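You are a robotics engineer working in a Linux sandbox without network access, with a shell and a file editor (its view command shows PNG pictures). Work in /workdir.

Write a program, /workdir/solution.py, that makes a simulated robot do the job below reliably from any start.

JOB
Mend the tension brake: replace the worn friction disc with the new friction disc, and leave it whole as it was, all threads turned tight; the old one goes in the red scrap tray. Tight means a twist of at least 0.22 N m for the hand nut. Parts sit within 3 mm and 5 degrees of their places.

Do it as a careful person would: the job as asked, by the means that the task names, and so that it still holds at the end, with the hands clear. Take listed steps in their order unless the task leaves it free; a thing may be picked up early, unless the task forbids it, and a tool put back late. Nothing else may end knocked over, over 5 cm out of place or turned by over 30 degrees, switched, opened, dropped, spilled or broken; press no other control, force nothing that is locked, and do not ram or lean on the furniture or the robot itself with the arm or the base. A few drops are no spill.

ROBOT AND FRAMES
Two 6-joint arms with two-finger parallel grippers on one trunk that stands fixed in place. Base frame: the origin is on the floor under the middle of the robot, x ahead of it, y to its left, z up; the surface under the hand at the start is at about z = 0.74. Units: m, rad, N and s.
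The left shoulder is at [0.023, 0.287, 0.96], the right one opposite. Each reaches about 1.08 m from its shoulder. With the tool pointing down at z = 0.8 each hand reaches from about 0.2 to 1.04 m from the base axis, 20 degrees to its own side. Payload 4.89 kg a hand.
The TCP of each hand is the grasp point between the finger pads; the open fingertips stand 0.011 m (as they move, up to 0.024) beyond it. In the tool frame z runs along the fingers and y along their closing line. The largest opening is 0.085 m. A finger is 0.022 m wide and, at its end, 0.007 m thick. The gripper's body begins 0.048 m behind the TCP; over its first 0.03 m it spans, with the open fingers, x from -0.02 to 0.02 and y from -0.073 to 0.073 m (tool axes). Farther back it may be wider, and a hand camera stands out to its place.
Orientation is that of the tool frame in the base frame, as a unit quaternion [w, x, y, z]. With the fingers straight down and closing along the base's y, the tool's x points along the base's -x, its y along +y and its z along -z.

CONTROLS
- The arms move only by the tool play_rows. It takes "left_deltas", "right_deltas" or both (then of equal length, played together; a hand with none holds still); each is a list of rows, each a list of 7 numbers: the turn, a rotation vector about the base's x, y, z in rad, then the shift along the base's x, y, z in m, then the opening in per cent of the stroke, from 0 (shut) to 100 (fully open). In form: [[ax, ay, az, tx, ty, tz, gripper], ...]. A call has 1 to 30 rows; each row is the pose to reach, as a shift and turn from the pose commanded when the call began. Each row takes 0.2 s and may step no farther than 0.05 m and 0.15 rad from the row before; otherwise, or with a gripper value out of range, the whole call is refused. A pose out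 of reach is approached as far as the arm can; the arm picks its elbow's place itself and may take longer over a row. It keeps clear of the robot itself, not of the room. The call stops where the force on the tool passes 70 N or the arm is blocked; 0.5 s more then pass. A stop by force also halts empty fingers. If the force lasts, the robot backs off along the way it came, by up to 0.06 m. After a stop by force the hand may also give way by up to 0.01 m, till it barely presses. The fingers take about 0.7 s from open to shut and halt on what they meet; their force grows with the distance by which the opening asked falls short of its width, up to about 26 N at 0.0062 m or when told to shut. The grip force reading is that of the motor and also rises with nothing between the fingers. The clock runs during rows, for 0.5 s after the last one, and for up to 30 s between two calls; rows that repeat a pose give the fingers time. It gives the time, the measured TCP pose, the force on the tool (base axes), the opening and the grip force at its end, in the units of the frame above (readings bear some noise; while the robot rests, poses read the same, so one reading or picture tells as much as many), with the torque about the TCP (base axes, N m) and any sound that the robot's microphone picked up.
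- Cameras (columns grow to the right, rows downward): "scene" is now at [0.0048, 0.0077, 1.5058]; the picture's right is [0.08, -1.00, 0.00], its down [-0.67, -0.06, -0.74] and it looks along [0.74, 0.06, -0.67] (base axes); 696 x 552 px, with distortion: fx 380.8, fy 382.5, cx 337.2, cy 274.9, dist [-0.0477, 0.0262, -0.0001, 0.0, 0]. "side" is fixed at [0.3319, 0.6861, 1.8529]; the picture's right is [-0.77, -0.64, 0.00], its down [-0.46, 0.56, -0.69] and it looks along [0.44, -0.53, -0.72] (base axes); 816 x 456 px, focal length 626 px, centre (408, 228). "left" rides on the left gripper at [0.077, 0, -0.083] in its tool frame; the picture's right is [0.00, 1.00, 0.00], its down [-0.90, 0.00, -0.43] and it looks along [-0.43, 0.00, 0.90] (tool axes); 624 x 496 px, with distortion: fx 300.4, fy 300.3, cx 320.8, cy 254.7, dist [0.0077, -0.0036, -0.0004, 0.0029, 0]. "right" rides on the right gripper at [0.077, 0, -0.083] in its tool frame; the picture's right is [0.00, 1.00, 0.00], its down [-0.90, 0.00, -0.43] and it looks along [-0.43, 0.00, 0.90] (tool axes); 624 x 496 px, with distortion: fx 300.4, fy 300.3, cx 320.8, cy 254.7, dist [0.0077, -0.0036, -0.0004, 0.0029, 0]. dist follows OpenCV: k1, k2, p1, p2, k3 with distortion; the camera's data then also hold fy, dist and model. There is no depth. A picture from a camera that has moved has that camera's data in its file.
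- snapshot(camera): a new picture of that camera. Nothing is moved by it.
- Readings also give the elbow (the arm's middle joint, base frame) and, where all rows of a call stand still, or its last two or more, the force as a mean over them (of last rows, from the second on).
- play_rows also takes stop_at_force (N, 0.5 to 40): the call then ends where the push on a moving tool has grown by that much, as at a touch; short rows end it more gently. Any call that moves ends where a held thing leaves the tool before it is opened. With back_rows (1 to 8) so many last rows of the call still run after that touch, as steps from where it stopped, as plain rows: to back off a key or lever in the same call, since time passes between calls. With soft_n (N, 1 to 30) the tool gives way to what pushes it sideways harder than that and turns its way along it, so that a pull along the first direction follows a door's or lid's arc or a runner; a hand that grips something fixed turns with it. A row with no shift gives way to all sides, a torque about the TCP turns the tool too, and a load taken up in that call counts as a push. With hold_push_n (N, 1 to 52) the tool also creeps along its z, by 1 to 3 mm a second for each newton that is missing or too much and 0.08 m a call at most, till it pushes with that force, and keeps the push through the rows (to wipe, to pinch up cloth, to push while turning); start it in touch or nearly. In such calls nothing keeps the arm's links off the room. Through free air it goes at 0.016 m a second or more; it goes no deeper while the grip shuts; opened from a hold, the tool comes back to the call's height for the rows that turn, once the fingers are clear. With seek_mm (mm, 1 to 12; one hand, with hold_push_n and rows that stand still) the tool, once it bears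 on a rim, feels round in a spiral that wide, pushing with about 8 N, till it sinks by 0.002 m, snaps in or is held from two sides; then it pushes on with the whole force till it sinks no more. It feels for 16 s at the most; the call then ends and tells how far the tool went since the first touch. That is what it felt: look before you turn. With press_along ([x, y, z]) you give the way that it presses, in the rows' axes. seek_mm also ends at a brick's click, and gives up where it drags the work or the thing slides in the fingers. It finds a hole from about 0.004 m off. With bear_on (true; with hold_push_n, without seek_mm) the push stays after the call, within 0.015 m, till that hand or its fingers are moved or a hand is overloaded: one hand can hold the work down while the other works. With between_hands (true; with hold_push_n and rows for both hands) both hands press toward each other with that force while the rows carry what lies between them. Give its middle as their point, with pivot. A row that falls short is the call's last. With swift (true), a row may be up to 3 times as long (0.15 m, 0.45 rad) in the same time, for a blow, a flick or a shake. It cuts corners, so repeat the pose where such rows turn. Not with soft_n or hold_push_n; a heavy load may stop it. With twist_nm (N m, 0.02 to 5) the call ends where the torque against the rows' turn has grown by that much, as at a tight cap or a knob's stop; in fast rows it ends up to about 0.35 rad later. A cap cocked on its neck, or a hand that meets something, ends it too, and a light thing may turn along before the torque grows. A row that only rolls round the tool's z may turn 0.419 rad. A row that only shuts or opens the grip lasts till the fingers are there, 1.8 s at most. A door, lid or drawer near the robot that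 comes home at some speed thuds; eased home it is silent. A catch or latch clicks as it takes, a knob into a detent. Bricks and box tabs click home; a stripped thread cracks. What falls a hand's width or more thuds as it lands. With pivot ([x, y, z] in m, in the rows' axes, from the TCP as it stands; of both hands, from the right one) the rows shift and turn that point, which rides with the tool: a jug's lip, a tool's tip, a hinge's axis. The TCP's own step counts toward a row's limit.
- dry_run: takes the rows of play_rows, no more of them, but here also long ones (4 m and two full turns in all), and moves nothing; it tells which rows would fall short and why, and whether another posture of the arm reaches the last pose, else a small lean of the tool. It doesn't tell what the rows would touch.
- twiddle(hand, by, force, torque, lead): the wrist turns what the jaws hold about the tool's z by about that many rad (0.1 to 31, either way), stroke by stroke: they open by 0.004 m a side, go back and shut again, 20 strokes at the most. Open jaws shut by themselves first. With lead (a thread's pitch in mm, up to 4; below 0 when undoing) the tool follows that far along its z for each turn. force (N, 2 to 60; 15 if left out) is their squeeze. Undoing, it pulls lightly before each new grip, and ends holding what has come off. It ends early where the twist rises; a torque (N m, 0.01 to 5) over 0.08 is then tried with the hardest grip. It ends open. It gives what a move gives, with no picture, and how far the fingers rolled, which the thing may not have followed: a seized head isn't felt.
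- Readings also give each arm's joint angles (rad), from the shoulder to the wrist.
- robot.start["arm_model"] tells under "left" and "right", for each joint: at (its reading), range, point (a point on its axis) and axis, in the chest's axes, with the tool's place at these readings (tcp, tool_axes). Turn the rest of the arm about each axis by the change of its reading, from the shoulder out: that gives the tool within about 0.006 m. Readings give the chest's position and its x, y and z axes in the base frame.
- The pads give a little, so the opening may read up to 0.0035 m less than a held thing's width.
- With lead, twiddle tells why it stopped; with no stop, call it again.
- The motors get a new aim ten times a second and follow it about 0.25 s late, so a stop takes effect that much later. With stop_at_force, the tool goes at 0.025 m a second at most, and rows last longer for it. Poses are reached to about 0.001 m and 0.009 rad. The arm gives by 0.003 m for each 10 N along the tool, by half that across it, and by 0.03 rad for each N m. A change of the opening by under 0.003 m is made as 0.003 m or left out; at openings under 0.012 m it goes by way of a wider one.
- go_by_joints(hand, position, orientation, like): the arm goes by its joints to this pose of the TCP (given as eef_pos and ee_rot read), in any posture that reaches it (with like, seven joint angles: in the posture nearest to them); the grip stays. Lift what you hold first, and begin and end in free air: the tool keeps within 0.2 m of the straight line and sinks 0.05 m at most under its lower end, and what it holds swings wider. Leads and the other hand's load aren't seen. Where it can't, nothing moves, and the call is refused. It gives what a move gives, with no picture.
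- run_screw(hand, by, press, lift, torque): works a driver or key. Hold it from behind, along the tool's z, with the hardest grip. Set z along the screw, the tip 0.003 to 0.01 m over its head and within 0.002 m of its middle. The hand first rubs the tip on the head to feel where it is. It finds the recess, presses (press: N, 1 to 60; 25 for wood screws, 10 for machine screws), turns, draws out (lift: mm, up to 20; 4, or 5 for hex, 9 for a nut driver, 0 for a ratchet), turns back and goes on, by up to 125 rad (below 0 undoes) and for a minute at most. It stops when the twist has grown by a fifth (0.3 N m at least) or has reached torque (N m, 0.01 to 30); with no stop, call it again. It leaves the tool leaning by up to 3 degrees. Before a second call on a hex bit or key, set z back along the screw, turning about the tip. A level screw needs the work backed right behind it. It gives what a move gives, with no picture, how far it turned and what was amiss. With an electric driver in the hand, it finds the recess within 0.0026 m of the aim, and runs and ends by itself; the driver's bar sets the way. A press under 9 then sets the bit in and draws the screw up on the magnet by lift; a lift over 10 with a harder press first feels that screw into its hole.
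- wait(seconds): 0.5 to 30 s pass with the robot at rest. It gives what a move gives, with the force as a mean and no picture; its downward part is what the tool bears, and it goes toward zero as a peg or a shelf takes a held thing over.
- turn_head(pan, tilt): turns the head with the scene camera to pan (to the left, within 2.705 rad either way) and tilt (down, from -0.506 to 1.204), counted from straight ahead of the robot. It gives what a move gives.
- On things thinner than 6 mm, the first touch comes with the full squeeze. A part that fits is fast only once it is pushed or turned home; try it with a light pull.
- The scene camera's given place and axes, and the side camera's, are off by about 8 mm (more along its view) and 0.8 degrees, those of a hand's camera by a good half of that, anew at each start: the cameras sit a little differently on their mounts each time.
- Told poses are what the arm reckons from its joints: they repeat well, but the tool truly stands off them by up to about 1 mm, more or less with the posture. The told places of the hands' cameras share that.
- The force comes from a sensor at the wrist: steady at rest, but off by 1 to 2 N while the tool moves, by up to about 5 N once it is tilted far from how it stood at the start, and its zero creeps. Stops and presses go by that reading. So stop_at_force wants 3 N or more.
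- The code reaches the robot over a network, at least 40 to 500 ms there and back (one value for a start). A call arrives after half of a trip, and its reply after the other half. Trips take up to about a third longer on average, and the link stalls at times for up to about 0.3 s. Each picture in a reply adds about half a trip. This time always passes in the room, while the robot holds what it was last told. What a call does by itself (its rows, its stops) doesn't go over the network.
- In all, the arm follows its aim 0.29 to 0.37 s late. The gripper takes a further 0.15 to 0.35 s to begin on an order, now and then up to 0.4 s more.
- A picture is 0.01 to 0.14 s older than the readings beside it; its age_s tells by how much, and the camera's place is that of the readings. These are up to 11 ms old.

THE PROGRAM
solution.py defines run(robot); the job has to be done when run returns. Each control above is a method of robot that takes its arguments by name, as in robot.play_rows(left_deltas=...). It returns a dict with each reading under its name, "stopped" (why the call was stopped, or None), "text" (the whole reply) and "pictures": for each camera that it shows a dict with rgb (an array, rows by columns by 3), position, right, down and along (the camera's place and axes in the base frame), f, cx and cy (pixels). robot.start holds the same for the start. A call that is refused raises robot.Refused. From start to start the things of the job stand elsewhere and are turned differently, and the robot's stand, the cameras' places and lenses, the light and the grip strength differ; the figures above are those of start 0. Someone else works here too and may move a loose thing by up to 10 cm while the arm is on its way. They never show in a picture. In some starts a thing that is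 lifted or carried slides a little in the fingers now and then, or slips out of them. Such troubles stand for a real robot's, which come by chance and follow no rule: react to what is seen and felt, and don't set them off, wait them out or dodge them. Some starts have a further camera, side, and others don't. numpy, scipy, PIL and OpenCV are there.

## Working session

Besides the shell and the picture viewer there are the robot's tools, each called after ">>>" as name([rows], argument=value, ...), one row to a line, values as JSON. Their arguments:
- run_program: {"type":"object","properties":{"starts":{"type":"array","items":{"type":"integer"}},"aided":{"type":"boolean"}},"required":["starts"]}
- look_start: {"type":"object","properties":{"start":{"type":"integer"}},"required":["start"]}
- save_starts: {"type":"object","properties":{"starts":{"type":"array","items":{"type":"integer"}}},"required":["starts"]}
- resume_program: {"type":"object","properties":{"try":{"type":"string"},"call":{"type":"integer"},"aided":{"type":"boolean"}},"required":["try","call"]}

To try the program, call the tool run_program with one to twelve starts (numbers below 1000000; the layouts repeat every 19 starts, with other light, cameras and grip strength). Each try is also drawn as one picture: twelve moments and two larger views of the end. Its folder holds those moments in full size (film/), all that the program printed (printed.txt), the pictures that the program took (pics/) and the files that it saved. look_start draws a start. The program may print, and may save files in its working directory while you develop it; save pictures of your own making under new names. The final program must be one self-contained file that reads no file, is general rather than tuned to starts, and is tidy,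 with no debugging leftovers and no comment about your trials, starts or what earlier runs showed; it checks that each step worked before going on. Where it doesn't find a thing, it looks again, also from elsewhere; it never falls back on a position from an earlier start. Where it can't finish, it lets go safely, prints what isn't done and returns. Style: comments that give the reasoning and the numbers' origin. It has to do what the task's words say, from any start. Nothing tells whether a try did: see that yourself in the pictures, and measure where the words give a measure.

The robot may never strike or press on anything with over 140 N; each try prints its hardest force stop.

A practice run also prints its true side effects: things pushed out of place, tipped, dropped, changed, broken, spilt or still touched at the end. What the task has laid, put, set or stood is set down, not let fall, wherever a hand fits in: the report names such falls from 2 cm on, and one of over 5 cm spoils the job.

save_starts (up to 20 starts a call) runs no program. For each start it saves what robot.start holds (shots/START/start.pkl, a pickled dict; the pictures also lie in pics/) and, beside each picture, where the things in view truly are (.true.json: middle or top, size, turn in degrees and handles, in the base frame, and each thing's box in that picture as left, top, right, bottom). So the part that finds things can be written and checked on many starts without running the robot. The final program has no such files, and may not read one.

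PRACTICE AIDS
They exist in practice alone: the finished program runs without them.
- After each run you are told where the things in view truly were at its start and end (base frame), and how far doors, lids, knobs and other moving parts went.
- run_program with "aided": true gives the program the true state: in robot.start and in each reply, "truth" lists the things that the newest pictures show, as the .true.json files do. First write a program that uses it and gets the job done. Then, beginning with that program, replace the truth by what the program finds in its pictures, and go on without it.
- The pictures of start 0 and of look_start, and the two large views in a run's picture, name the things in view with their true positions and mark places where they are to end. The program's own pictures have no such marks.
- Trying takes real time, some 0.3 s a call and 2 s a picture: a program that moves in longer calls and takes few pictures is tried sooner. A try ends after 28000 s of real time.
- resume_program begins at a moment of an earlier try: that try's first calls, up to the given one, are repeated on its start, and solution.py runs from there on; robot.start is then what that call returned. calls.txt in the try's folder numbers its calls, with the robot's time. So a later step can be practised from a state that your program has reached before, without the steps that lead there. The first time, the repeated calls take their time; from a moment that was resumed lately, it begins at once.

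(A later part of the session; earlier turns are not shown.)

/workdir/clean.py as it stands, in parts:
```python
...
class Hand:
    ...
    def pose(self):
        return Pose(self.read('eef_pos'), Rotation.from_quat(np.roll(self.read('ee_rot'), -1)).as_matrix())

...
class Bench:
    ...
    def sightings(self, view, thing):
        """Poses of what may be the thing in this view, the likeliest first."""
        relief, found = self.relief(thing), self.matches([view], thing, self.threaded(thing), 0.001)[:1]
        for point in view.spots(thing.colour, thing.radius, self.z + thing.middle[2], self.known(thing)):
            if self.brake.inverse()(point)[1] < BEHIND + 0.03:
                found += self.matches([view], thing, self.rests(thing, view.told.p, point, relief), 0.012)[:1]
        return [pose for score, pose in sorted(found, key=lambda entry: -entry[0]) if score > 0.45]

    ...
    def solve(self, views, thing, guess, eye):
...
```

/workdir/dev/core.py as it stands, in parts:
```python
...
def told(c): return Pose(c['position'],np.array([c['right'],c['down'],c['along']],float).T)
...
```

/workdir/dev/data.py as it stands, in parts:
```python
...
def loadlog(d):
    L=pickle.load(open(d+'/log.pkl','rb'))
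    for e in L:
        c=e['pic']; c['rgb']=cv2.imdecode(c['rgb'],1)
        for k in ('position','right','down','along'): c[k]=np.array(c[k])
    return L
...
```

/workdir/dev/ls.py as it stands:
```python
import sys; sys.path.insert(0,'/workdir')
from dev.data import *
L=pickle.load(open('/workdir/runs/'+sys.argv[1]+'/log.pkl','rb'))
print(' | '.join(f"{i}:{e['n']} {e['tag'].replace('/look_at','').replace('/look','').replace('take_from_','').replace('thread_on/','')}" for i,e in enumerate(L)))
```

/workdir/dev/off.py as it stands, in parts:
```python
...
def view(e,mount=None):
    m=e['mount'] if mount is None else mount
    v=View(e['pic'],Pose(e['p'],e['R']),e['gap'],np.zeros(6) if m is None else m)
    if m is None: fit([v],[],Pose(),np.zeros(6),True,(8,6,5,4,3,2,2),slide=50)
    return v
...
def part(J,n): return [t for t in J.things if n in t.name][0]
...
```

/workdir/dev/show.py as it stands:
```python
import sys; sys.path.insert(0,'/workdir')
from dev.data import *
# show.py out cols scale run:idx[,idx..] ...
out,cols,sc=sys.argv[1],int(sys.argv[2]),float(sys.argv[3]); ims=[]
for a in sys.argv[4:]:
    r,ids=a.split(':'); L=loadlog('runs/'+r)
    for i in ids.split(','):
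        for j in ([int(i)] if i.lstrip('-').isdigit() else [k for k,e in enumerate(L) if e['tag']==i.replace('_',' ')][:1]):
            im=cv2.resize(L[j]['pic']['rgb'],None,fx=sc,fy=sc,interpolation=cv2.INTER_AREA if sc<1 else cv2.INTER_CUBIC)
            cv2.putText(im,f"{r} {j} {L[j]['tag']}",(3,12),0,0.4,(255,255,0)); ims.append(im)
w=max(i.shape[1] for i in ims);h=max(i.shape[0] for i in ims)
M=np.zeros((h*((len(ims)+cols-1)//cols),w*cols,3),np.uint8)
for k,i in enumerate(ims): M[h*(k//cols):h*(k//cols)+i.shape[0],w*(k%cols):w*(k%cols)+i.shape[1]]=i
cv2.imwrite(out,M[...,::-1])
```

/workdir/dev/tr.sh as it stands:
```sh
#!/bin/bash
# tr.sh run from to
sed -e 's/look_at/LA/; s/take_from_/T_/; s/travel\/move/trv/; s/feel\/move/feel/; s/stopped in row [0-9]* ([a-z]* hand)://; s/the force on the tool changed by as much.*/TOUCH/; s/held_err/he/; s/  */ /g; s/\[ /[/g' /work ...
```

>>> run_program(starts=[15,16,19,20,27,28,29,30,31,32,33,40], aided=true)

```text
start 15: the program ran to its end; ended at 423 s after 181 calls; force stops 0; side effects: none; picture: runs/019_start15/film.png
truly, at the start (base frame, m): new friction disc middle [0.851, 0.307, 0.766], turned -2.0 degrees; brake drum middle [0.78, 0.05, 0.804], turned -90.0 degrees; pressure plate middle [0.78, 0.026, 0.827], turned -90.0 degrees; brake spring middle [0.78, 0.05, 0.851], turned -90.0 degrees; thrust collar middle [0.78, 0.05, 0.872], turned -90.0 degrees; hand nut middle [0.78, 0.05, 0.889], turned -90.0 degrees; red scrap tray top [0.87, -0.25, 0.745], turned -90.0 degrees; disc peg middle [0.851, 0.307, 0.758], turned -92.0 degrees
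truly, at the end (base frame, m): new friction disc middle [0.851, 0.307, 0.766], turned -2.0 degrees; brake drum middle [0.78, 0.05, 0.804], turned -90.0 degrees; pressure plate middle [0.78, 0.026, 0.827], turned -90.0 degrees; brake spring middle [0.78, 0.05, 0.851], turned -90.0 degrees; thrust collar middle [0.78, 0.05, 0.872], turned -90.0 degrees; hand nut middle [0.708, 0.043, 0.751], turned -94.0 degrees; red scrap tray top [0.87, -0.25, 0.745], turned -90.0 degrees
   (inject ('hand nut', 'nut>ben') )
the hand nut slipped out of the fingers; trying again
the left arm fell short; trying again
the left arm fell short; trying again
the left arm fell short; trying again
the left arm fell short; trying again
the left arm fell short; trying again
the left arm fell short; trying again
the left arm fell short; trying again
the left arm fell short; trying again
the left arm fell short; trying again
stopped: the hand nut could not be brought to the bench
not done: take the hand nut off; take the thrust collar off; take the brake spring off; take the pressure plate off; take the brake drum off; put the worn disc in the scrap tray; fit the new disc; fit the brake drum; fit the pressure plate; fit the brake spring; fit the thrust collar; fit the hand nut; see that the brake is whole

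start 16: the program ran to its end; ended at 572 s after 274 calls; force stops 0; side effects: none; picture: runs/019_start16/film.png
truly, at the start (base frame, m): new friction disc middle [0.933, 0.235, 0.766], turned 31.0 degrees; brake drum middle [0.78, 0.05, 0.804], turned -90.0 degrees; pressure plate middle [0.78, 0.026, 0.827], turned -90.0 degrees; brake spring middle [0.78, 0.05, 0.851], turned -90.0 degrees; thrust collar middle [0.78, 0.05, 0.872], turned -90.0 degrees; hand nut middle [0.78, 0.05, 0.889], turned -90.0 degrees; red scrap tray top [0.87, -0.25, 0.745], turned -90.0 degrees
truly, at the end (base frame, m): new friction disc middle [0.933, 0.235, 0.766], turned 31.0 degrees; brake drum middle [0.66, 0.245, 0.755], turned -89.0 degrees; pressure plate middle [0.66, -0.169, 0.748], turned -90.0 degrees; brake spring middle [0.66, 0.14, 0.756], turned -90.0 degrees; thrust collar middle [0.66, -0.04, 0.745], turned -90.0 degrees; hand nut middle [0.645, 0.051, 0.751], turned -100.0 degrees; worn friction disc middle [0.572, 0.124, 0.744], turned 61.0 degrees; red scrap tray top [0.87, -0.251, 0.745], turned -90.0 degrees
the hand nut slipped out of the fingers; trying again
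   (inject ('worn disc', 'disc>tra') )
the worn disc slipped out of the fingers; trying again
stopped: the worn disc was not found
not done: put the worn disc in the scrap tray; fit the new disc; fit the brake drum; fit the pressure plate; fit the brake spring; fit the thrust collar; fit the hand nut; see that the brake is whole

start 19: the program ran to its end; ended at 769 s after 329 calls; force stops 0; side effects: none; picture: runs/019_start19/film.png
truly, at the start (base frame, m): new friction disc middle [0.903, 0.238, 0.766], turned 31.0 degrees; brake drum middle [0.78, -0.05, 0.804], turned -90.0 degrees; pressure plate middle [0.78, -0.074, 0.827], turned -90.0 degrees; brake spring middle [0.78, -0.05, 0.851], turned -90.0 degrees; thrust collar middle [0.78, -0.05, 0.872], turned -90.0 degrees; hand nut middle [0.78, -0.05, 0.889], turned -90.0 degrees; red scrap tray top [0.87, -0.35, 0.745], turned -90.0 degrees
truly, at the end (base frame, m): new friction disc middle [0.78, -0.05, 0.784], turned -9.0 degrees; brake drum middle [0.78, -0.05, 0.804], turned -91.0 degrees; pressure plate middle [0.78, -0.074, 0.827], turned -89.0 degrees; brake spring middle [0.78, -0.05, 0.851], turned -90.0 degrees; thrust collar middle [0.78, -0.05, 0.872], turned -90.0 degrees; hand nut middle [0.78, -0.05, 0.889], turned 145.0 degrees; worn friction disc middle [0.869, -0.351, 0.749], turned -90.0 degrees; red scrap tray top [0.87, -0.35, 0.745], turned -90.0 degrees
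   (inject ('hand nut', 'nut>ben') )
the hand nut slipped out of the fingers; trying again
   (inject ('brake spring', 'spring>ben') )
the brake spring slipped out of the fingers; trying again
   (inject ('new disc', 'disc>spi') )
the new disc slipped out of the fingers; trying again
the fingers shut to 0 mm, not on the brake drum; trying again
hand nut tightened to 0.34 N m
done: the new disc is in, the brake is closed, the worn disc is in the tray

start 20: the program ran to its end; ended at 407 s after 200 calls; force stops 0; side effects: none; picture: runs/019_start20/film.png
truly, at the start (base frame, m): new friction disc middle [0.942, 0.38, 0.766], turned -39.0 degrees; brake drum middle [0.83, 0.1, 0.804], turned -90.0 degrees; pressure plate middle [0.83, 0.076, 0.827], turned -90.0 degrees; brake spring middle [0.83, 0.1, 0.851], turned -90.0 degrees; thrust collar middle [0.83, 0.1, 0.872], turned -90.0 degrees; hand nut middle [0.83, 0.1, 0.889], turned -90.0 degrees; red scrap tray top [0.92, -0.2, 0.745], turned -90.0 degrees
truly, at the end (base frame, m): new friction disc middle [0.942, 0.38, 0.766], turned -39.0 degrees; brake drum middle [0.83, 0.1, 0.804], turned -90.0 degrees; pressure plate middle [0.83, 0.076, 0.827], turned -90.0 degrees; brake spring middle [0.83, 0.1, 0.851], turned -90.0 degrees; thrust collar middle [0.763, 0.047, 0.745], turned -90.0 degrees; hand nut middle [0.696, 0.1, 0.751], turned -103.0 degrees; worn friction disc middle [0.83, 0.1, 0.784], turned -90.0 degrees; red scrap tray top [0.92, -0.2, 0.745], turned -90.0 degrees
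   (inject ('thrust collar', 'collar>ben') )
the thrust collar slipped out of the fingers; trying again
the fingers shut to 0 mm, not on the thrust collar; trying again
the fingers shut to 0 mm, not on the thrust collar; trying again
the fingers shut to 0 mm, not on the thrust collar; trying again
the fingers shut to 0 mm, not on the thrust collar; trying again
the fingers shut to 0 mm, not on the thrust collar; trying again
the fingers shut to 0 mm, not on the thrust collar; trying again
the fingers shut to 0 mm, not on the thrust collar; trying again
the fingers shut to 0 mm, not on the thrust collar; trying again
the fingers shut to 0 mm, not on the thrust collar; trying again
stopped: the thrust collar could not be brought to the bench
not done: take the thrust collar off; take the brake spring off; take the pressure plate off; take the brake drum off; put the worn disc in the scrap tray; fit the new disc; fit the brake drum; fit the pressure plate; fit the brake spring; fit the thrust collar; fit the hand nut; see that the brake is whole

start 27: the program ran to its end; ended at 752 s after 335 calls; force stops 0; side effects: none; picture: runs/019_start27/film.png
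truly, at the start (base frame, m): new friction disc middle [0.755, 0.324, 0.766], turned -5.0 degrees; brake drum middle [0.78, 0.15, 0.804], turned -90.0 degrees; pressure plate middle [0.78, 0.126, 0.827], turned -90.0 degrees; brake spring middle [0.78, 0.15, 0.851], turned -90.0 degrees; thrust collar middle [0.78, 0.15, 0.872], turned -90.0 degrees; hand nut middle [0.78, 0.15, 0.889], turned -90.0 degrees; red scrap tray top [0.87, -0.15, 0.745], turned -90.0 degrees; disc peg middle [0.755, 0.324, 0.758], turned -95.0 degrees
truly, at the end (base frame, m): new friction disc middle [0.78, 0.15, 0.784], turned -5.0 degrees; brake drum middle [0.78, 0.15, 0.804], turned -90.0 degrees; pressure plate middle [0.781, 0.126, 0.827], turned -89.0 degrees; brake spring middle [0.78, 0.15, 0.851], turned -91.0 degrees; thrust collar middle [0.78, 0.15, 0.872], turned -126.0 degrees; hand nut middle [0.78, 0.15, 0.889], turned 139.0 degrees; worn friction disc middle [0.866, -0.152, 0.749], turned -90.0 degrees; red scrap tray top [0.87, -0.15, 0.745], turned -90.0 degrees
   (inject ('hand nut', 'nut>ben') )
the hand nut slipped out of the fingers; trying again
the hand nut slipped out of the fingers; trying again
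   (inject ('brake drum', 'drum>spi') )
the brake drum slipped out of the fingers; trying again
the brake drum did not come to its seat; trying again
   (inject ('thrust collar', 'collar>spi') )
the thrust collar slipped out of the fingers; trying again
hand nut tightened to 0.34 N m
done: the new disc is in, the brake is closed, the worn disc is in the tray

start 28: the program ran to its end; ended at 1987 s after 726 calls; force stops 0; side effects: none; picture: runs/019_start28/film.png
truly, at the start (base frame, m): new friction disc middle [0.8, 0.258, 0.766], turned -34.0 degrees; brake drum middle [0.78, -0.05, 0.804], turned -90.0 degrees; pressure plate middle [0.78, -0.074, 0.827], turned -90.0 degrees; brake spring middle [0.78, -0.05, 0.851], turned -90.0 degrees; thrust collar middle [0.78, -0.05, 0.872], turned -90.0 degrees; hand nut middle [0.78, -0.05, 0.889], turned -90.0 degrees; red scrap tray top [0.87, -0.35, 0.745], turned -90.0 degrees
truly, at the end (base frame, m): new friction disc middle [0.78, -0.05, 0.784], turned 129.0 degrees; brake drum middle [0.78, -0.05, 0.804], turned -80.0 degrees; pressure plate middle [0.78, -0.074, 0.827], turned -90.0 degrees; brake spring middle [0.78, -0.05, 0.851], turned -90.0 degrees; thrust collar middle [0.78, -0.05, 0.872], turned -85.0 degrees; hand nut middle [0.692, -0.072, 0.751], turned -98.0 degrees; worn friction disc middle [0.871, -0.351, 0.749], turned -90.0 degrees; red scrap tray top [0.87, -0.35, 0.745], turned -90.0 degrees
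   (inject ('pressure plate', 'plate>ben') )
the pressure plate slipped out of the fingers; trying again
the new disc slipped out of the fingers; trying again
the new disc has slid in the fingers; trying again
the brake drum has slid in the fingers; trying again
the brake drum did not come to its seat; trying again
the brake drum has slid in the fingers; trying again
the pressure plate slipped out of the fingers; trying again
   (inject ('thrust collar', 'collar>spi') )
the thrust collar slipped out of the fingers; trying again
   (inject ('hand nut', 'nut>spi') )
the hand nut slipped out of the fingers; trying again
the left arm fell short; trying again
the left arm fell short; trying again
the left arm fell short; trying again
the right arm fell short; trying again
the left arm fell short; trying again
the left arm fell short; trying again
the left arm fell short; trying again
the left arm fell short; trying again
the left arm fell short; trying again
stopped: the hand nut could not be brought to the spindle
not done: fit the hand nut; see that the brake is whole

start 29: the program ran to its end; ended at 255 s after 121 calls; force stops 0; side effects: tb nut on the floor; picture: runs/019_start29/film.png
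truly, at the start (base frame, m): new friction disc middle [0.833, 0.24, 0.766], turned 21.0 degrees; brake drum middle [0.78, -0.05, 0.804], turned -90.0 degrees; pressure plate middle [0.78, -0.074, 0.827], turned -90.0 degrees; brake spring middle [0.78, -0.05, 0.851], turned -90.0 degrees; thrust collar middle [0.78, -0.05, 0.872], turned -90.0 degrees; hand nut middle [0.78, -0.05, 0.889], turned -90.0 degrees; red scrap tray top [0.87, -0.35, 0.745], turned -90.0 degrees
truly, at the end (base frame, m): new friction disc middle [0.833, 0.24, 0.766], turned 21.0 degrees; brake drum middle [0.78, -0.05, 0.804], turned -90.0 degrees; pressure plate middle [0.78, -0.074, 0.827], turned -90.0 degrees; brake spring middle [0.78, -0.05, 0.851], turned -90.0 degrees; thrust collar middle [0.78, -0.05, 0.872], turned -90.0 degrees; hand nut middle [0.868, -2.998, 0.021], turned -79.0 degrees; red scrap tray top [0.87, -0.35, 0.745], turned -90.0 degrees
   (inject ('hand nut', 'nut>ben') )
the hand nut slipped out of the fingers; trying again
the left arm fell short; trying again
the left arm fell short; trying again
the left arm fell short; trying again
the left arm fell short; trying again
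the left arm fell short; trying again
the left arm fell short; trying again
the left arm fell short; trying again
the left arm fell short; trying again
the left arm fell short; trying again
stopped: the hand nut could not be brought to the bench
not done: take the hand nut off; take the thrust collar off; take the brake spring off; take the pressure plate off; take the brake drum off; put the worn disc in the scrap tray; fit the new disc; fit the brake drum; fit the pressure plate; fit the brake spring; fit the thrust collar; fit the hand nut; see that the brake is whole
on the way back: the left arm fell short
on the way back: the left arm fell short
on the way back: the left arm fell short

start 30: the program ran to its end; ended at 812 s after 355 calls; force stops 0; side effects: none; picture: runs/019_start30/film.png
truly, at the start (base frame, m): new friction disc middle [0.788, 0.291, 0.766], turned -9.0 degrees; brake drum middle [0.78, 0.0, 0.804], turned -90.0 degrees; pressure plate middle [0.78, -0.024, 0.827], turned -90.0 degrees; brake spring middle [0.78, 0.0, 0.851], turned -90.0 degrees; thrust collar middle [0.78, 0.0, 0.872], turned -90.0 degrees; hand nut middle [0.78, 0.0, 0.889], turned -90.0 degrees; red scrap tray top [0.87, -0.3, 0.745], turned -90.0 degrees
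truly, at the end (base frame, m): new friction disc middle [0.78, 0.0, 0.784], turned 132.0 degrees; brake drum middle [0.78, 0.0, 0.804], turned -90.0 degrees; pressure plate middle [0.781, -0.024, 0.827], turned -89.0 degrees; brake spring middle [0.78, 0.0, 0.851], turned -71.0 degrees; thrust collar middle [0.78, 0.0, 0.872], turned -88.0 degrees; hand nut middle [0.78, 0.0, 0.889], turned -160.0 degrees; worn friction disc middle [0.868, -0.299, 0.749], turned -90.0 degrees; red scrap tray top [0.87, -0.3, 0.745], turned -90.0 degrees
   (inject ('hand nut', 'nut>ben') )
the hand nut slipped out of the fingers; trying again
   (inject ('thrust collar', 'collar>ben') )
the thrust collar slipped out of the fingers; trying again
   (inject ('new disc', 'disc>spi') )
the new disc slipped out of the fingers; trying again
the pressure plate did not come to its seat; trying again
   (inject ('brake spring', 'spring>spi') )
the brake spring slipped out of the fingers; trying again
hand nut tightened to 0.34 N m
done: the new disc is in, the brake is closed, the worn disc is in the tray

start 31: the program ran to its end; ended at 594 s after 249 calls; force stops 0; side effects: none; picture: runs/019_start31/film.png
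truly, at the start (base frame, m): new friction disc middle [0.81, 0.197, 0.766], turned -8.0 degrees; brake drum middle [0.78, 0.05, 0.804], turned -90.0 degrees; pressure plate middle [0.78, 0.026, 0.827], turned -90.0 degrees; brake spring middle [0.78, 0.05, 0.851], turned -90.0 degrees; thrust collar middle [0.78, 0.05, 0.872], turned -90.0 degrees; hand nut middle [0.78, 0.05, 0.889], turned -90.0 degrees; red scrap tray top [0.87, -0.25, 0.745], turned -90.0 degrees
truly, at the end (base frame, m): new friction disc middle [0.78, 0.05, 0.784], turned 88.0 degrees; brake drum middle [0.78, 0.05, 0.804], turned -90.0 degrees; pressure plate middle [0.78, 0.026, 0.827], turned -90.0 degrees; brake spring middle [0.682, 0.036, 0.751], turned -156.0 degrees; thrust collar middle [0.66, -0.04, 0.745], turned -90.0 degrees; hand nut middle [0.644, 0.051, 0.751], turned -103.0 degrees; worn friction disc middle [0.868, -0.249, 0.749], turned -89.0 degrees; red scrap tray top [0.87, -0.25, 0.745], turned -90.0 degrees
   (inject ('new disc', 'disc>spi') )
the new disc slipped out of the fingers; trying again
   (inject ('brake spring', 'spring>spi') )
the brake spring slipped out of the fingers; trying again
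the hand met something on its way to the brake spring; trying again
the brake spring cannot be gripped where it lies; trying again
the brake spring cannot be gripped where it lies; trying again
the brake spring cannot be gripped where it lies; trying again
the brake spring cannot be gripped where it lies; trying again
the brake spring cannot be gripped where it lies; trying again
the brake spring cannot be gripped where it lies; trying again
the brake spring cannot be gripped where it lies; trying again
the brake spring cannot be gripped where it lies; trying again
stopped: the brake spring could not be brought to the spindle
not done: fit the brake spring; fit the thrust collar; fit the hand nut; see that the brake is whole

start 32: the program ran to its end; ended at 701 s after 302 calls; force stops 0; side effects: none; picture: runs/019_start32/film.png
truly, at the start (base frame, m): new friction disc middle [0.888, 0.159, 0.766], turned -16.0 degrees; brake drum middle [0.78, -0.05, 0.804], turned -90.0 degrees; pressure plate middle [0.78, -0.074, 0.827], turned -90.0 degrees; brake spring middle [0.78, -0.05, 0.851], turned -90.0 degrees; thrust collar middle [0.78, -0.05, 0.872], turned -90.0 degrees; hand nut middle [0.78, -0.05, 0.889], turned -90.0 degrees; red scrap tray top [0.87, -0.35, 0.745], turned -90.0 degrees
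truly, at the end (base frame, m): new friction disc middle [0.78, -0.05, 0.784], turned -15.0 degrees; brake drum middle [0.78, -0.05, 0.804], turned -90.0 degrees; pressure plate middle [0.781, -0.074, 0.827], turned -89.0 degrees; brake spring middle [0.78, -0.05, 0.851], turned -90.0 degrees; thrust collar middle [0.78, -0.05, 0.872], turned 152.0 degrees; hand nut middle [0.78, -0.05, 0.889], turned -175.0 degrees; worn friction disc middle [0.869, -0.35, 0.749], turned -90.0 degrees; red scrap tray top [0.87, -0.35, 0.745], turned -90.0 degrees
   (inject ('thrust collar', 'collar>ben') )
the thrust collar slipped out of the fingers; trying again
   (inject ('pressure plate', 'plate>ben') )
the pressure plate slipped out of the fingers; trying again
   (inject ('thrust collar', 'collar>spi') )
the thrust collar slipped out of the fingers; trying again
hand nut tightened to 0.44 N m
done: the new disc is in, the brake is closed, the worn disc is in the tray

start 33: the program ran to its end; ended at 514 s after 225 calls; force stops 0; side effects: none; picture: runs/019_start33/film.png
truly, at the start (base frame, m): new friction disc middle [0.769, 0.205, 0.766], turned 16.0 degrees; brake drum middle [0.78, -0.05, 0.804], turned -90.0 degrees; pressure plate middle [0.78, -0.074, 0.827], turned -90.0 degrees; brake spring middle [0.78, -0.05, 0.851], turned -90.0 degrees; thrust collar middle [0.78, -0.05, 0.872], turned -90.0 degrees; hand nut middle [0.78, -0.05, 0.889], turned -90.0 degrees; red scrap tray top [0.87, -0.35, 0.745], turned -90.0 degrees; disc peg middle [0.769, 0.205, 0.758], turned -74.0 degrees
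truly, at the end (base frame, m): new friction disc middle [0.769, 0.205, 0.766], turned 16.0 degrees; brake drum middle [0.78, -0.05, 0.804], turned -90.0 degrees; pressure plate middle [0.569, -0.118, 0.748], turned -56.0 degrees; brake spring middle [0.66, 0.04, 0.756], turned -90.0 degrees; thrust collar middle [0.66, -0.14, 0.745], turned -90.0 degrees; hand nut middle [0.67, -0.003, 0.751], turned 101.0 degrees; red scrap tray top [0.87, -0.35, 0.745], turned -90.0 degrees
   (inject ('hand nut', 'nut>ben') )
the hand nut slipped out of the fingers; trying again
   (inject ('pressure plate', 'plate>ben') )
the pressure plate slipped out of the fingers; trying again
the fingers shut to 0 mm, not on the pressure plate; trying again
the fingers shut to 0 mm, not on the pressure plate; trying again
the fingers shut to 0 mm, not on the pressure plate; trying again
the fingers shut to 0 mm, not on the pressure plate; trying again
the fingers shut to 0 mm, not on the pressure plate; trying again
the fingers shut to 0 mm, not on the pressure plate; trying again
the fingers shut to 0 mm, not on the pressure plate; trying again
the fingers shut to 0 mm, not on the pressure plate; trying again
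the fingers shut to 0 mm, not on the pressure plate; trying again
stopped: the pressure plate could not be brought to the bench
not done: take the pressure plate off; take the brake drum off; put the worn disc in the scrap tray; fit the new disc; fit the brake drum; fit the pressure plate; fit the brake spring; fit the thrust collar; fit the hand nut; see that the brake is whole

start 40: the program ran to its end; ended at 755 s after 319 calls; force stops 0; side effects: none; picture: runs/019_start40/film.png
truly, at the start (base frame, m): new friction disc middle [0.848, 0.423, 0.766], turned 28.0 degrees; brake drum middle [0.88, 0.15, 0.804], turned -90.0 degrees; pressure plate middle [0.88, 0.126, 0.827], turned -90.0 degrees; brake spring middle [0.88, 0.15, 0.851], turned -90.0 degrees; thrust collar middle [0.88, 0.15, 0.872], turned -90.0 degrees; hand nut middle [0.88, 0.15, 0.889], turned -90.0 degrees; red scrap tray top [0.97, -0.15, 0.745], turned -90.0 degrees; disc peg middle [0.848, 0.423, 0.758], turned -62.0 degrees
truly, at the end (base frame, m): new friction disc middle [0.88, 0.15, 0.784], turned 28.0 degrees; brake drum middle [0.88, 0.15, 0.804], turned -89.0 degrees; pressure plate middle [0.881, 0.126, 0.827], turned -89.0 degrees; brake spring middle [0.881, 0.15, 0.851], turned -90.0 degrees; thrust collar middle [0.88, 0.15, 0.872], turned -90.0 degrees; hand nut middle [0.88, 0.15, 0.889], turned -176.0 degrees; worn friction disc middle [0.972, -0.148, 0.749], turned -90.0 degrees; red scrap tray top [0.97, -0.15, 0.745], turned -90.0 degrees
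   (inject ('hand nut', 'nut>ben') )
the hand nut slipped out of the fingers; trying again
   (inject ('thrust collar', 'collar>ben') )
the thrust collar slipped out of the fingers; trying again
the new disc has slid in the fingers; trying again
hand nut tightened to 0.39 N m
done: the new disc is in, the brake is closed, the worn disc is in the tray
```

```bash
cd /workdir; for r in 15 29; do echo == $r; n=$(grep -n INJECT runs/019_start$r/trace.txt | head -1 | cut -d: -f1); dev/tr.sh 019_start$r $n $((n+20)) 230; done; echo == 16; dev/tr.sh 019_start16 36 60 170 | tail -8; grep -n "recover/wait" runs/019_start{16,27}/trace.txt | cut -c1-80
```

```text
== 15
71 152.5 l nut>ben/park/set_down/trv [645.2 50.6 792.4] f [-0.3, 0.4, 0.4] tz 0.03 gap 0.0853 he [62.8 -7.6 -24.9] tilt 0 yaw -94.0 ['heard: thud'] INJECT row 3/12
72 154.6 l nut>ben/recover/wait [645.2 50.6 792.4] f [-0.2, 0.2, 0.4] tz 0.02 gap 0.0853 
73 155.7 l nut>ben/recover/release [645.2 50.6 792.4] f [-0.3, 0.2, 0.2] tz 0.01 gap 0.0853 
74 158.6 l nut>ben/recover/back_off/feel [645. 50.6 842.4] f [-0.4, 0.3, 0.0] tz -0.01 gap 0.0853 
75 161.0 l nut>ben/locate/surveys/LA/trv [567.2 50.6 982.1] f [0.0, 0.3, -0.2] tz 0.0 gap 0.0853 
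76 161.0 l nut>ben/locate/surveys/LA/look [567.2 50.6 982.1] f [0.0, 0.3, -0.2] tz 0.0 gap 0.0853 
77 170.7 l nut>ben/locate/measure/close_up/LA/trv [707.6 46. 839.6] f [-0.5, 0.2, 0.3] tz 0.01 gap 0.0853 
78 170.7 l nut>ben/locate/measure/close_up/LA/look [707.6 46. 839.6] f [-0.5, 0.2, 0.3] tz 0.01 gap 0.0853 
79 173.2 l nut>ben/locate/measure/close_up/LA/trv [656.6 45.8 819.8] f [1.1, -0.6, -1.2] tz 0.07 gap 0.0853 
80 173.2 l nut>ben/locate/measure/close_up/LA/look [656.6 45.8 819.8] f [1.1, -0.6, -1.2] tz 0.07 gap 0.0853 
81 179.2 l nut>ben/locate/measure/close_up/LA/trv [919.6 115. 827. ] f [0.4, -0.6, -1.0] tz 0.05 gap 0.0853 
82 179.2 l nut>ben/locate/measure/close_up/LA/look [919.6 115. 827. ] f [0.4, -0.6, -1.0] tz 0.05 gap 0.0853 
83 181.9 l nut>ben/locate/measure/close_up/LA/trv [896. 68.8 919.2] f [0.2, 0.2, -0.4] tz -0.01 gap 0.0853 
84 181.9 l nut>ben/locate/measure/close_up/LA/look [896. 68.8 919.2] f [0.2, 0.2, -0.4] tz -0.01 gap 0.0853 
85 187.8 l nut>ben/locate/measure/close_up/LA/trv [935.2 -30.5 842.4] f [0.5, -0.2, -0.5] tz 0.03 gap 0.0853 
86 187.8 l nut>ben/locate/measure/close_up/LA/look [935.2 -30.5 842.4] f [0.5, -0.2, -0.5] tz 0.03 gap 0.0853 
87 190.6 l nut>ben/locate/measure/close_up/LA/trv [874.9 54.5 873.7] f [0.1, 0.0, -0.3] tz 0.0 gap 0.0853 
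88 190.6 l nut>ben/locate/measure/close_up/LA/look [874.9 54.5 873.7] f [0.1, 0.0, -0.3] tz 0.0 gap 0.0853 
89 198.6 l nut>ben/locate/surveys/LA/trv [501.7 50.4 982. ] f [-0.3, 0.5, 0.2] tz 0.01 gap 0.0853 
90 198.6 l nut>ben/locate/surveys/LA/look [501.7 50.4 982. ] f [-0.3, 0.5, 0.2] tz 0.01 gap 0.0853 
91 204.8 l nut>ben/locate/measure/close_up/LA/trv [697. 45.5 848.8] f [-0.5, 0.4, 0.3] tz 0.02 gap 0.0853 
== 29
72 157.8 l nut>ben/park/set_down/trv [644.6 -50.5 792.1] f [1.0, 0.4, 0.2] tz 0.02 gap 0.0848 he [-197.6 -771.5 -754.6] tilt 90 yaw -79.0 ['heard: thud, thud'] INJECT row 0/12
73 159.9 l nut>ben/recover/wait [644.7 -50.5 792.3] f [0.9, 0.1, 0.0] tz 0.02 gap 0.0848 
74 160.9 l nut>ben/recover/release [644.7 -50.5 792.3] f [1.0, 0.2, 0.2] tz 0.02 gap 0.0848 
75 164.0 l nut>ben/recover/back_off/feel [644.5 -50.1 842.5] f [0.7, -0.6, -0.9] tz -0.02 gap 0.0848 
76 166.4 l nut>ben/locate/surveys/LA/trv [566.6 -49.9 981.7] f [1.1, -1.0, -0.7] tz -0.01 gap 0.0848 
77 166.4 l nut>ben/locate/surveys/LA/look [566.6 -49.9 981.7] f [1.1, -1.0, -0.7] tz -0.01 gap 0.0848 
78 174.1 l nut>ben/locate/measure/close_up/LA/trv [875.3 -95. 898.8] f [0.9, -1.3, -0.2] tz 0.11 gap 0.0848 
79 174.1 l nut>ben/locate/measure/close_up/LA/look [875.3 -95. 898.8] f [0.9, -1.3, -0.2] tz 0.11 gap 0.0848 
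80 176.7 l nut>ben/locate/measure/close_up/LA/trv [910.8 -29.9 813.3] f [1.4, 0.2, 0.4] tz -0.05 gap 0.0848 
81 176.7 l nut>ben/locate/measure/close_up/LA/look [910.8 -29.9 813.3] f [1.4, 0.2, 0.4] tz -0.05 gap 0.0848 
82 187.2 l nut>ben/locate/measure/close_up/LA/trv [947.4 377.3 849. ] f [0.0, -0.9, 0.5] tz 0.0 gap 0.0848 
83 187.2 l nut>ben/locate/measure/close_up/LA/look [947.4 377.3 849. ] f [0.0, -0.9, 0.5] tz 0.0 gap 0.0848 
84 190.1 l nut>ben/locate/measure/close_up/LA/trv [895.9 375.9 829.2] f [1.4, -1.5, -0.6] tz 0.14 gap 0.0848 
85 190.1 l nut>ben/locate/measure/close_up/LA/look [895.9 375.9 829.2] f [1.4, -1.5, -0.6] tz 0.14 gap 0.0848 
86 195.9 l nut>ben/locate/surveys/LA/trv [501.6 -49.9 982. ] f [1.2, -0.2, -0.4] tz -0.03 gap 0.0848 
87 195.9 l nut>ben/locate/surveys/LA/look [501.6 -49.9 982. ] f [1.2, -0.2, -0.4] tz -0.03 gap 0.0848 
88 204.4 l nut>ben/locate/measure/close_up/LA/trv [875.7 375. 848.5] f [0.1, -0.9, 0.0] tz 0.01 gap 0.0848 
89 204.4 l nut>ben/locate/measure/close_up/LA/look [875.7 375. 848.5] f [0.1, -0.9, 0.0] tz 0.01 gap 0.0848 
90 207.1 l nut>ben/locate/measure/close_up/LA/trv [825.2 374.8 829.1] f [0.8, -1.0, -0.4] tz 0.13 gap 0.0848 
91 207.1 l nut>ben/locate/measure/close_up/LA/look [825.2 374.8 829.1] f [0.8, -1.0, -0.4] tz 0.13 gap 0.0848 
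92 214.7 l nut>ben/locate/measure/close_up/LA/trv [375.9 -333.8 839.4] f [1.2, -0.5, -0.1] tz 0.0 gap 0.0848 
== 16
53 107.6 l nut>ben/T_spindle/unscrew/regrip/release [780.1 49.9 912.1] f [-0.8, 0.0, -0.3] tz -0.02 gap 0.0573 
54 110.9 l nut>ben/T_spindle/unscrew/regrip/roll [780.1 49.9 912.1] f [-0.2, -0.7, 0.4] tz -0.01 gap 0.0573 
55 112.0 l nut>ben/T_spindle/unscrew/regrip/settle/move [780.2 49.7 910.8] f [-0.5, -1.1, 0.7] tz 0.0 gap 0.0573 
56 114.2 l nut>ben/T_spindle/unscrew/regrip/grasp [780.2 49.8 910.9] f [-0.5, -1.1, 0.7] tz 0.0 gap 0.0413 
57 117.9 l nut>ben/T_spindle/unscrew/roll [780.1 50. 912.6] f [-1.4, -0.6, -0.9] tz -0.04 gap 0.0413 he [-0.2 -0. -1.1] tilt 0 yaw 153.0 
58 119.6 l nut>ben/T_spindle/unscrew/engaged/feel [780.1 50. 912.5] f [-1.5, -0.4, -0.1] tz -0.01 gap 0.0413 he [-0.2 -0. -1. ] tilt 0 yaw 153.0 [" TOUCH
59 120.9 l nut>ben/T_spindle/unscrew/regrip/release [780.3 50. 912.9] f [-0.1, -0.6, -0.1] tz 0.0 gap 0.0573 
60 124.2 l nut>ben/T_spindle/unscrew/regrip/roll [780.3 50. 912.8] f [-0.6, -0.3, 0.3] tz -0.01 gap 0.0573 
runs/019_start16/trace.txt:74:74 156.8 l nut>ben/recover/wait [649.7  49.8 810.9
runs/019_start16/trace.txt:133:133 319.1 r disc>tra/recover/wait [ 863.3 -247.7 
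runs/019_start27/trace.txt:72:72 152.2 l nut>ben/recover/wait [645.8 150.2 793.7
runs/019_start27/trace.txt:86:86 194.5 l nut>ben/recover/wait [779.5  71.2 895.4
runs/019_start27/trace.txt:173:173 420.9 l drum>spi/recover/wait [773.7 150.1 95
runs/019_start27/trace.txt:192:192 456.2 l drum>spi/recover/wait [774.1 149.7 91
runs/019_start27/trace.txt:248:248 570.5 l collar>spi/recover/wait [780.7 150.2 
```

```bash
cd /workdir && grep -n -B1 "recover/wait" runs/019_start{15,28,29}/trace.txt | grep -v "recover/wait" | sed -e 's/runs.019_//; s/look_at/LA/' | cut -c1-330 | awk 'NR%2==1' | grep -v "^--" | head -24; dev/tr.sh 019_start16 69 73 230; dev/tr.sh 019_start27 81 85 230
cat > dev/sv.py <<'E'
# sv.py run name : replay sightings/solve for a part in a run
from dev.off import *
def replay(r,name,first=0,last=999,verbose=True):
    L=loadlog('runs/'+r); out=[]
    for i,e in enumerate(L):
        if not first<=i<=last: continue
        J=job(e); t=part(J,name); T=next((x for n,x in e['truth'].items() if n.replace(' friction','')==t.name),None)
        tr=T and ((np.array(T['centre'])*1e3).round().tolist(),T['tilt'],T['yaw'])
        if e['tag'].endswith('surveys/look_at/look'):
            eye=view(e).told.p
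            print(i,'survey truth',tr,[((p(t.middle)*1e3).astype(int).tolist(),round(p.tilt,1)) for p in J.sightings(view(e),t)])
        elif 'measure' in e['tag'] and i+1<len(L) and 'measure' in L[i+1]['tag'] and t.pose and t.name in L[i+1]['things'] and np.allclose(L[i+1]['things'][t.name][0],t.pose.p):
            p=J.solve([view(e),view(L[i+1])],t,t.pose,eye)
            print(i,'  guess',(t.pose(t.middle)*1e3).round(),round(t.pose.tilt,1),'->',p and ((p(t.middle)*1e3).round(1),round(np.degrees(p.tilt)),round(np.degrees(p.yaw))),'truth',tr)
if __name__=='__main__': replay(sys.argv[1],sys.argv[2],*map(int,sys.argv[3:]))
E
python -m dev.sv 019_start15 nut 16 30;  python dev/show.py v/a.png 4 0.6 019_start15:16,17,18,23,24,25,26,27
```

```text
start15/trace.txt-71-71 152.5 l nut>ben/park/set_down/travel/move [645.2  50.6 792.4] f [-0.3, 0.4, 0.4] tz 0.03 gap 0.0853 held_err [ 62.8  -7.6 -24.9] tilt 0 yaw -94.0 ['heard: thud'] INJECT row 3/12
start15/trace.txt-156-156 383.4 l nut>ben/locate/measure/close_up/LA/travel/move [ 347.1 -249.7  834.3] f [0.9, -0.3, -0.8] tz 0.04 gap 0.0853  ['left hand out of reach, approached as far as the arm can: row 5 (row 5: the arm would meet the other arm; short by 0.004 m and 0.052 rad)'] 
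start15/trace.txt-159-159 388.6 l nut>ben/recover/back_off/feel/move [ 331.  -250.2  864.9] f [1.2, -0.3, -0.9] tz 0.01 gap 0.0853  ['left hand out of reach, approached as far as the arm can: row 4 (row 4: the arm would meet the other arm; short by 0.005 m and 0.0 rad)'] 
start15/trace.txt-162-162 392.6 l nut>ben/recover/back_off/feel/move [ 331.1 -250.2  864.9] f [1.1, 0.0, -1.2] tz 0.02 gap 0.0853  ['left hand out of reach, approached as far as the arm can: row 1 (row 1: the arm would meet the other arm; short by 0.008 m and 0.0 rad)'] 
start15/trace.txt-165-165 396.6 l nut>ben/recover/back_off/feel/move [ 331.1 -250.2  864.9] f [1.1, -0.2, -1.4] tz 0.0 gap 0.0853  ['left hand out of reach, approached as far as the arm can: row 1 (row 1: the arm would meet the other arm; short by 0.008 m and 0.0 rad)'] 
start15/trace.txt-168-168 400.6 l nut>ben/recover/back_off/feel/move [ 331.1 -250.2  864.9] f [1.1, -0.2, -1.2] tz 0.02 gap 0.0853  ['left hand out of reach, approached as far as the arm can: row 1 (row 1: the arm would meet the other arm; short by 0.008 m and 0.0 rad)'] 
start15/trace.txt-171-171 404.6 l nut>ben/recover/back_off/feel/move [ 331.1 -250.2  864.9] f [1.1, 0.0, -1.2] tz 0.01 gap 0.0853  ['left hand out of reach, approached as far as the arm can: row 1 (row 1: the arm would meet the other arm; short by 0.008 m and 0.0 rad)'] 
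start15/trace.txt-174-174 408.6 l nut>ben/recover/back_off/feel/move [ 331.1 -250.2  864.9] f [1.1, -0.2, -0.9] tz 0.03 gap 0.0853  ['left hand out of reach, approached as far as the arm can: row 1 (row 1: the arm would meet the other arm; short by 0.008 m and 0.0 rad)'] 
start15/trace.txt-177-177 412.6 l nut>ben/recover/back_off/feel/move [ 331.1 -250.2  864.9] f [1.0, -0.2, -1.4] tz 0.01 gap 0.0853  ['left hand out of reach, approached as far as the arm can: row 1 (row 1: the arm would meet the other arm; short by 0.008 m and 0.0 rad)'] 
start28/trace.txt-96-96 258.1 l plate>ben/park/set_down/travel/move [ 570.6 -124.4  797.7] f [-0.7, -0.8, -0.2] tz 0.01 gap 0.0847 held_err [ 20.2  16.4 -24.5] tilt 0 yaw -87.0  INJECT row 13/18
start28/trace.txt-144-144 413.3 l disc>spi/thread_on/travel/move [785.1 101.6 863.1] f [-0.2, 0.5, -2.8] tz -0.06 gap 0.0444  ['stopped in row 12 (left hand): the held thing left the tool; the commanded pose is now the measured one'] 
start28/trace.txt-160-160 446.9 l disc>spi/thread_on/see_held/look [775.9 -49.9 936.8] f [-0.3, 0.0, -3.0] tz -0.02 gap 0.056 held_err [-0.6 -0.1  0.5] tilt 180 yaw 129.0  
start28/trace.txt-189-189 520.3 l drum>spi/thread_on/see_held/look [774.5 -49.7 953.3] f [0.1, 0.0, -5.6] tz 0.01 gap 0.0377 held_err [-3.2 -0.4 -3.5] tilt 1 yaw -85.0  
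start28/trace.txt-206-206 566.6 l drum>spi/thread_on/feel/move [774.7 -50.  832.8] f [0.3, -0.7, -1.7] tz 0.08 gap 0.0377 held_err [-1.5 -0.1 -3. ] tilt 0 yaw -81.0 ["stopped in row 21 (left hand): the force on the tool changed by as much as was asked; the commanded pose now lies on the row's line, as far along as t"] 
start28/trace.txt-222-222 608.5 l drum>spi/thread_on/see_held/look [774.1 -49.1 953.1] f [-0.2, -0.1, -5.1] tz 0.03 gap 0.0377 held_err [-0.8  0.2 -2.3] tilt 0 yaw -80.0  
start28/trace.txt-249-249 674.7 l plate>spi/thread_on/travel/move [ 606.8 -112.9  822. ] f [-0.4, -0.6, -1.1] tz 0.0 gap 0.0 held_err [-31.3 -12.  -48.8] tilt 0 yaw -93.0 ['stopped in row 5 (left hand): the held thing left the tool; the commanded pose is now the measured one'] 
start28/trace.txt-292-292 792.7 l collar>spi/thread_on/travel/move [781.4 -49.8 938. ] f [-0.6, 0.0, -1.0] tz 0.02 gap 0.0847 held_err [ -69.9  -48.1 -161.2] tilt 90 yaw -79.0 ['heard: thud'] INJECT row 6/14
start28/trace.txt-331-331 880.1 l nut>spi/thread_on/travel/move [782.7 -49.9 939.7] f [-0.7, -0.6, -0.7] tz 0.02 gap 0.0853 held_err [ -89.5  -22.1 -172.2] tilt 0 yaw -98.0  INJECT row 4/13
start28/trace.txt-482-482 1331.0 l nut>spi/locate/measure/close_up/LA/travel/move [349.3 220.4 834.5] f [-0.1, -1.0, -1.0] tz 0.06 gap 0.0853  ["left hand out of reach, approached as far as the arm can: row 5 (row 5: the arm would meet the robot's body; short by 0.005 m and 0.052 rad)"] 
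start28/trace.txt-496-496 1361.1 l nut>spi/locate/measure/close_up/LA/travel/move [350.8 368.6 842.7] f [-0.4, -0.9, -0.4] tz 0.05 gap 0.0853  ["left hand out of reach, approached as far as the arm can: row 3 (row 3: the arm would meet the robot's body; short by 0.011 m and 0.122 rad)"] 
start28/trace.txt-506-506 1381.6 l nut>spi/locate/surveys/LA/travel/move [315.  188.9 835.6] f [-0.2, -0.8, -1.4] tz 0.04 gap 0.0853  ["left hand out of reach, approached as far as the arm can: row 1 (row 1: the arm would meet the robot's body; short by 0.015 m and 0.035 rad)"] 
start28/trace.txt-681-681 1880.1 r nut>spi/locate/measure/close_up/LA/travel/move [ 353.5 -570.6  837.6] f [0.2, -0.4, 0.9] tz 0.02 gap 0.0853  ["right hand out of reach, approached as far as the arm can: row 4 (row 4: the arm would meet the robot's body; short by 0.006 m and 0.052 rad)"] 
start28/trace.txt-704-704 1935.2 l nut>spi/locate/measure/close_up/LA/travel/move [ 343.5 -398.2  841.2] f [-0.8, -1.7, -1.3] tz 0.07 gap 0.0853  ['left hand out of reach, approached as far as the arm can: row 3 (row 3: the arm would meet the other arm; short by 0.006 m and 0.07 rad)'] 
start28/trace.txt-716-716 1964.6 l nut>spi/locate/measure/close_up/LA/travel/move [ 389.9 -368.2  837.1] f [-1.0, -1.1, -1.0] tz 0.09 gap 0.0853  ['left hand out of reach, approached as far as the arm can: row 13 (row 13: the arm would meet the other arm; short by 0.006 m and 0.0 rad)'] 
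69 145.4 l nut>ben/T_spindle/unscrew/roll [780.3 50. 916.6] f [-0.7, 0.0, -0.5] tz 0.01 gap 0.0413 he [-0.3 0. -1.1] tilt 0 yaw 29.0 
70 148.1 l nut>ben/T_spindle/unscrew/engaged/feel [780.4 49.9 925.1] f [-0.6, 0.0, -0.9] tz -0.01 gap 0.0413 he [-0.4 0.1 -0.6] tilt 0 yaw 29.0 
71 149.8 l nut>ben/T_spindle/unscrew/lift_off/feel [780.4 50. 941. ] f [-0.7, -0.1, -0.5] tz -0.01 gap 0.0413 he [-0.4 0. -0.5] tilt 0 yaw 29.0 
72 151.8 l nut>ben/T_spindle/unscrew/roll [780.5 49.9 941.3] f [-1.0, 0.0, 0.0] tz 0.0 gap 0.0413 he [0.5 0.1 -0.8] tilt 0 yaw -102.0 
73 154.7 l nut>ben/park/set_down/trv [649.7 50. 810.8] f [-0.1, -0.3, 0.7] tz 0.0 gap 0.0 he [-0.7 5. -43.3] tilt 0 yaw -100.0 [' the held thing left the tool; the commanded pose is now the measured one'] 
81 184.2 l nut>ben/T_bench/trv [780.4 69.7 830.6] f [-1.1, 1.2, -0.3] tz -0.05 gap 0.0581 
82 187.1 l nut>ben/T_bench/feel [780.3 69.9 790.9] f [-1.0, 1.0, 0.0] tz -0.03 gap 0.0581 
83 188.8 l nut>ben/T_bench/grasp [780.3 69.9 791. ] f [-1.3, 1.3, -0.1] tz -0.05 gap 0.0413 
84 190.7 l nut>ben/T_bench/lift_off/feel [780.1 69.8 810.6] f [-1.3, 1.7, -1.2] tz -0.09 gap 0.0413 he [-0.1 0.1 -2.2] tilt 90 yaw 1.0 
85 192.4 l nut>ben/park/set_down/trv [779.6 71.2 895.1] f [-1.9, 1.5, -2.2] tz -0.12 gap 0.0 he [71.4 -80.3 -117.7] tilt 102 yaw 13.0 [' the held thing left the tool; the commanded pose is now the measured one'] Traceback (most recent call last):
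  File "<frozen runpy>", line 203, in _run_module_as_main
  File "<frozen runpy>", line 88, in _run_code
  File "/workdir/dev/sv.py", line 15, in <module>
    if __name__=='__main__': replay(sys.argv[1],sys.argv[2],*map(int,sys.argv[3:]))
                             ~~~~~~^^^^^^^^^^^^^^^^^^^^^^^^^^^^^^^^^^^^^^^^^^^^^^^^
  File "/workdir/dev/sv.py", line 13, in replay
    p=J.solve([view(e),view(L[i+1])],t,t.pose,eye)
                                              ^^^
UnboundLocalError: cannot access local variable 'eye' where it is not associated with a value
```

View /workdir/v/a.png

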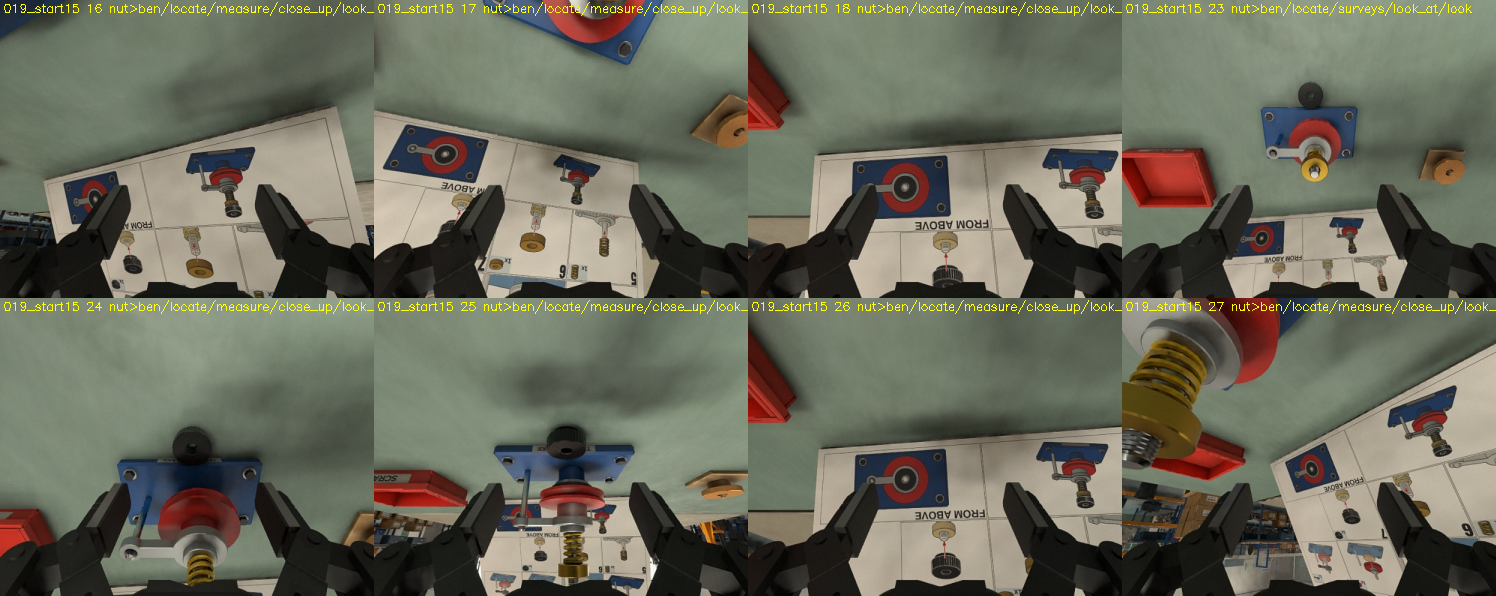

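```bash
cd /workdir && python -m dev.sv 019_start15 nut 13 26; python dev/ls.py 019_start16 | tr '|' '\n' | grep -m3 "disc>tra/locate/surv"; python dev/ls.py 019_start20 | tr '|' '\n' | grep -m3 "collar>ben";  python dev/ls.py 019_start31 | tr '|' '\n' | grep "spring>spi" | head -8; python dev/ls.py 019_start33 | tr '|' '\n' | grep -m4 "plate>ben"
```

```text
13 survey truth ([708.0, 43.0, 751.0], 0, -94.0) [([712, 45, 751], 3.1), ([971, 96, 758], 2.7), ([975, -30, 763], 2.7), ([955, 125, 758], 1.0), ([980, 7, 758], 2.7), ([980, -96, 763], 2.7), ([966, -61, 770], 2.7)]
14   guess [712.  46. 751.] 3.1 -> None truth ([708.0, 43.0, 751.0], 0, -94.0)
16   guess [972.  96. 758.] 2.7 -> None truth ([708.0, 43.0, 751.0], 0, -94.0)
18   guess [976. -31. 763.] 2.7 -> None truth ([708.0, 43.0, 751.0], 0, -94.0)
20 survey truth ([708.0, 43.0, 751.0], 0, -94.0) [([702, 44, 760], 1.6)]
21   guess [702.  45. 761.] 1.6 -> None truth ([708.0, 43.0, 751.0], 0, -94.0)
23 survey truth ([708.0, 43.0, 751.0], 0, -94.0) [([710, 43, 758], 1.0), ([971, -29, 774], 2.2)]
24   guess [711.  44. 759.] 1.0 -> None truth ([708.0, 43.0, 751.0], 0, -94.0)
26   guess [972. -29. 775.] 2.2 -> None truth ([708.0, 43.0, 751.0], 0, -94.0)
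 18:137 disc>tra/locate/surveys 
 26:160 disc>tra/locate/surveys 
 29:166 disc>tra/locate/surveys 
 13:86 collar>ben/locate/surveys 
 14:88 collar>ben/locate/measure/close_up 
 15:90 collar>ben/locate/measure/close_up 
 29:191 spring>spi/locate/close_up 
 30:195 spring>spi/bench/see_held 
 31:202 spring>spi/locate/surveys 
 32:204 spring>spi/locate/measure/close_up 
 33:206 spring>spi/locate/measure/close_up 
 34:213 spring>spi/locate/close_up 
 35:218 spring>spi/locate/close_up 
 36:223 spring>spi/locate/close_up 
 28:141 plate>ben/locate/surveys 
 29:143 plate>ben/locate/measure/close_up 
 30:145 plate>ben/locate/measure/close_up 
 31:154 plate>ben/locate/close_up 
```

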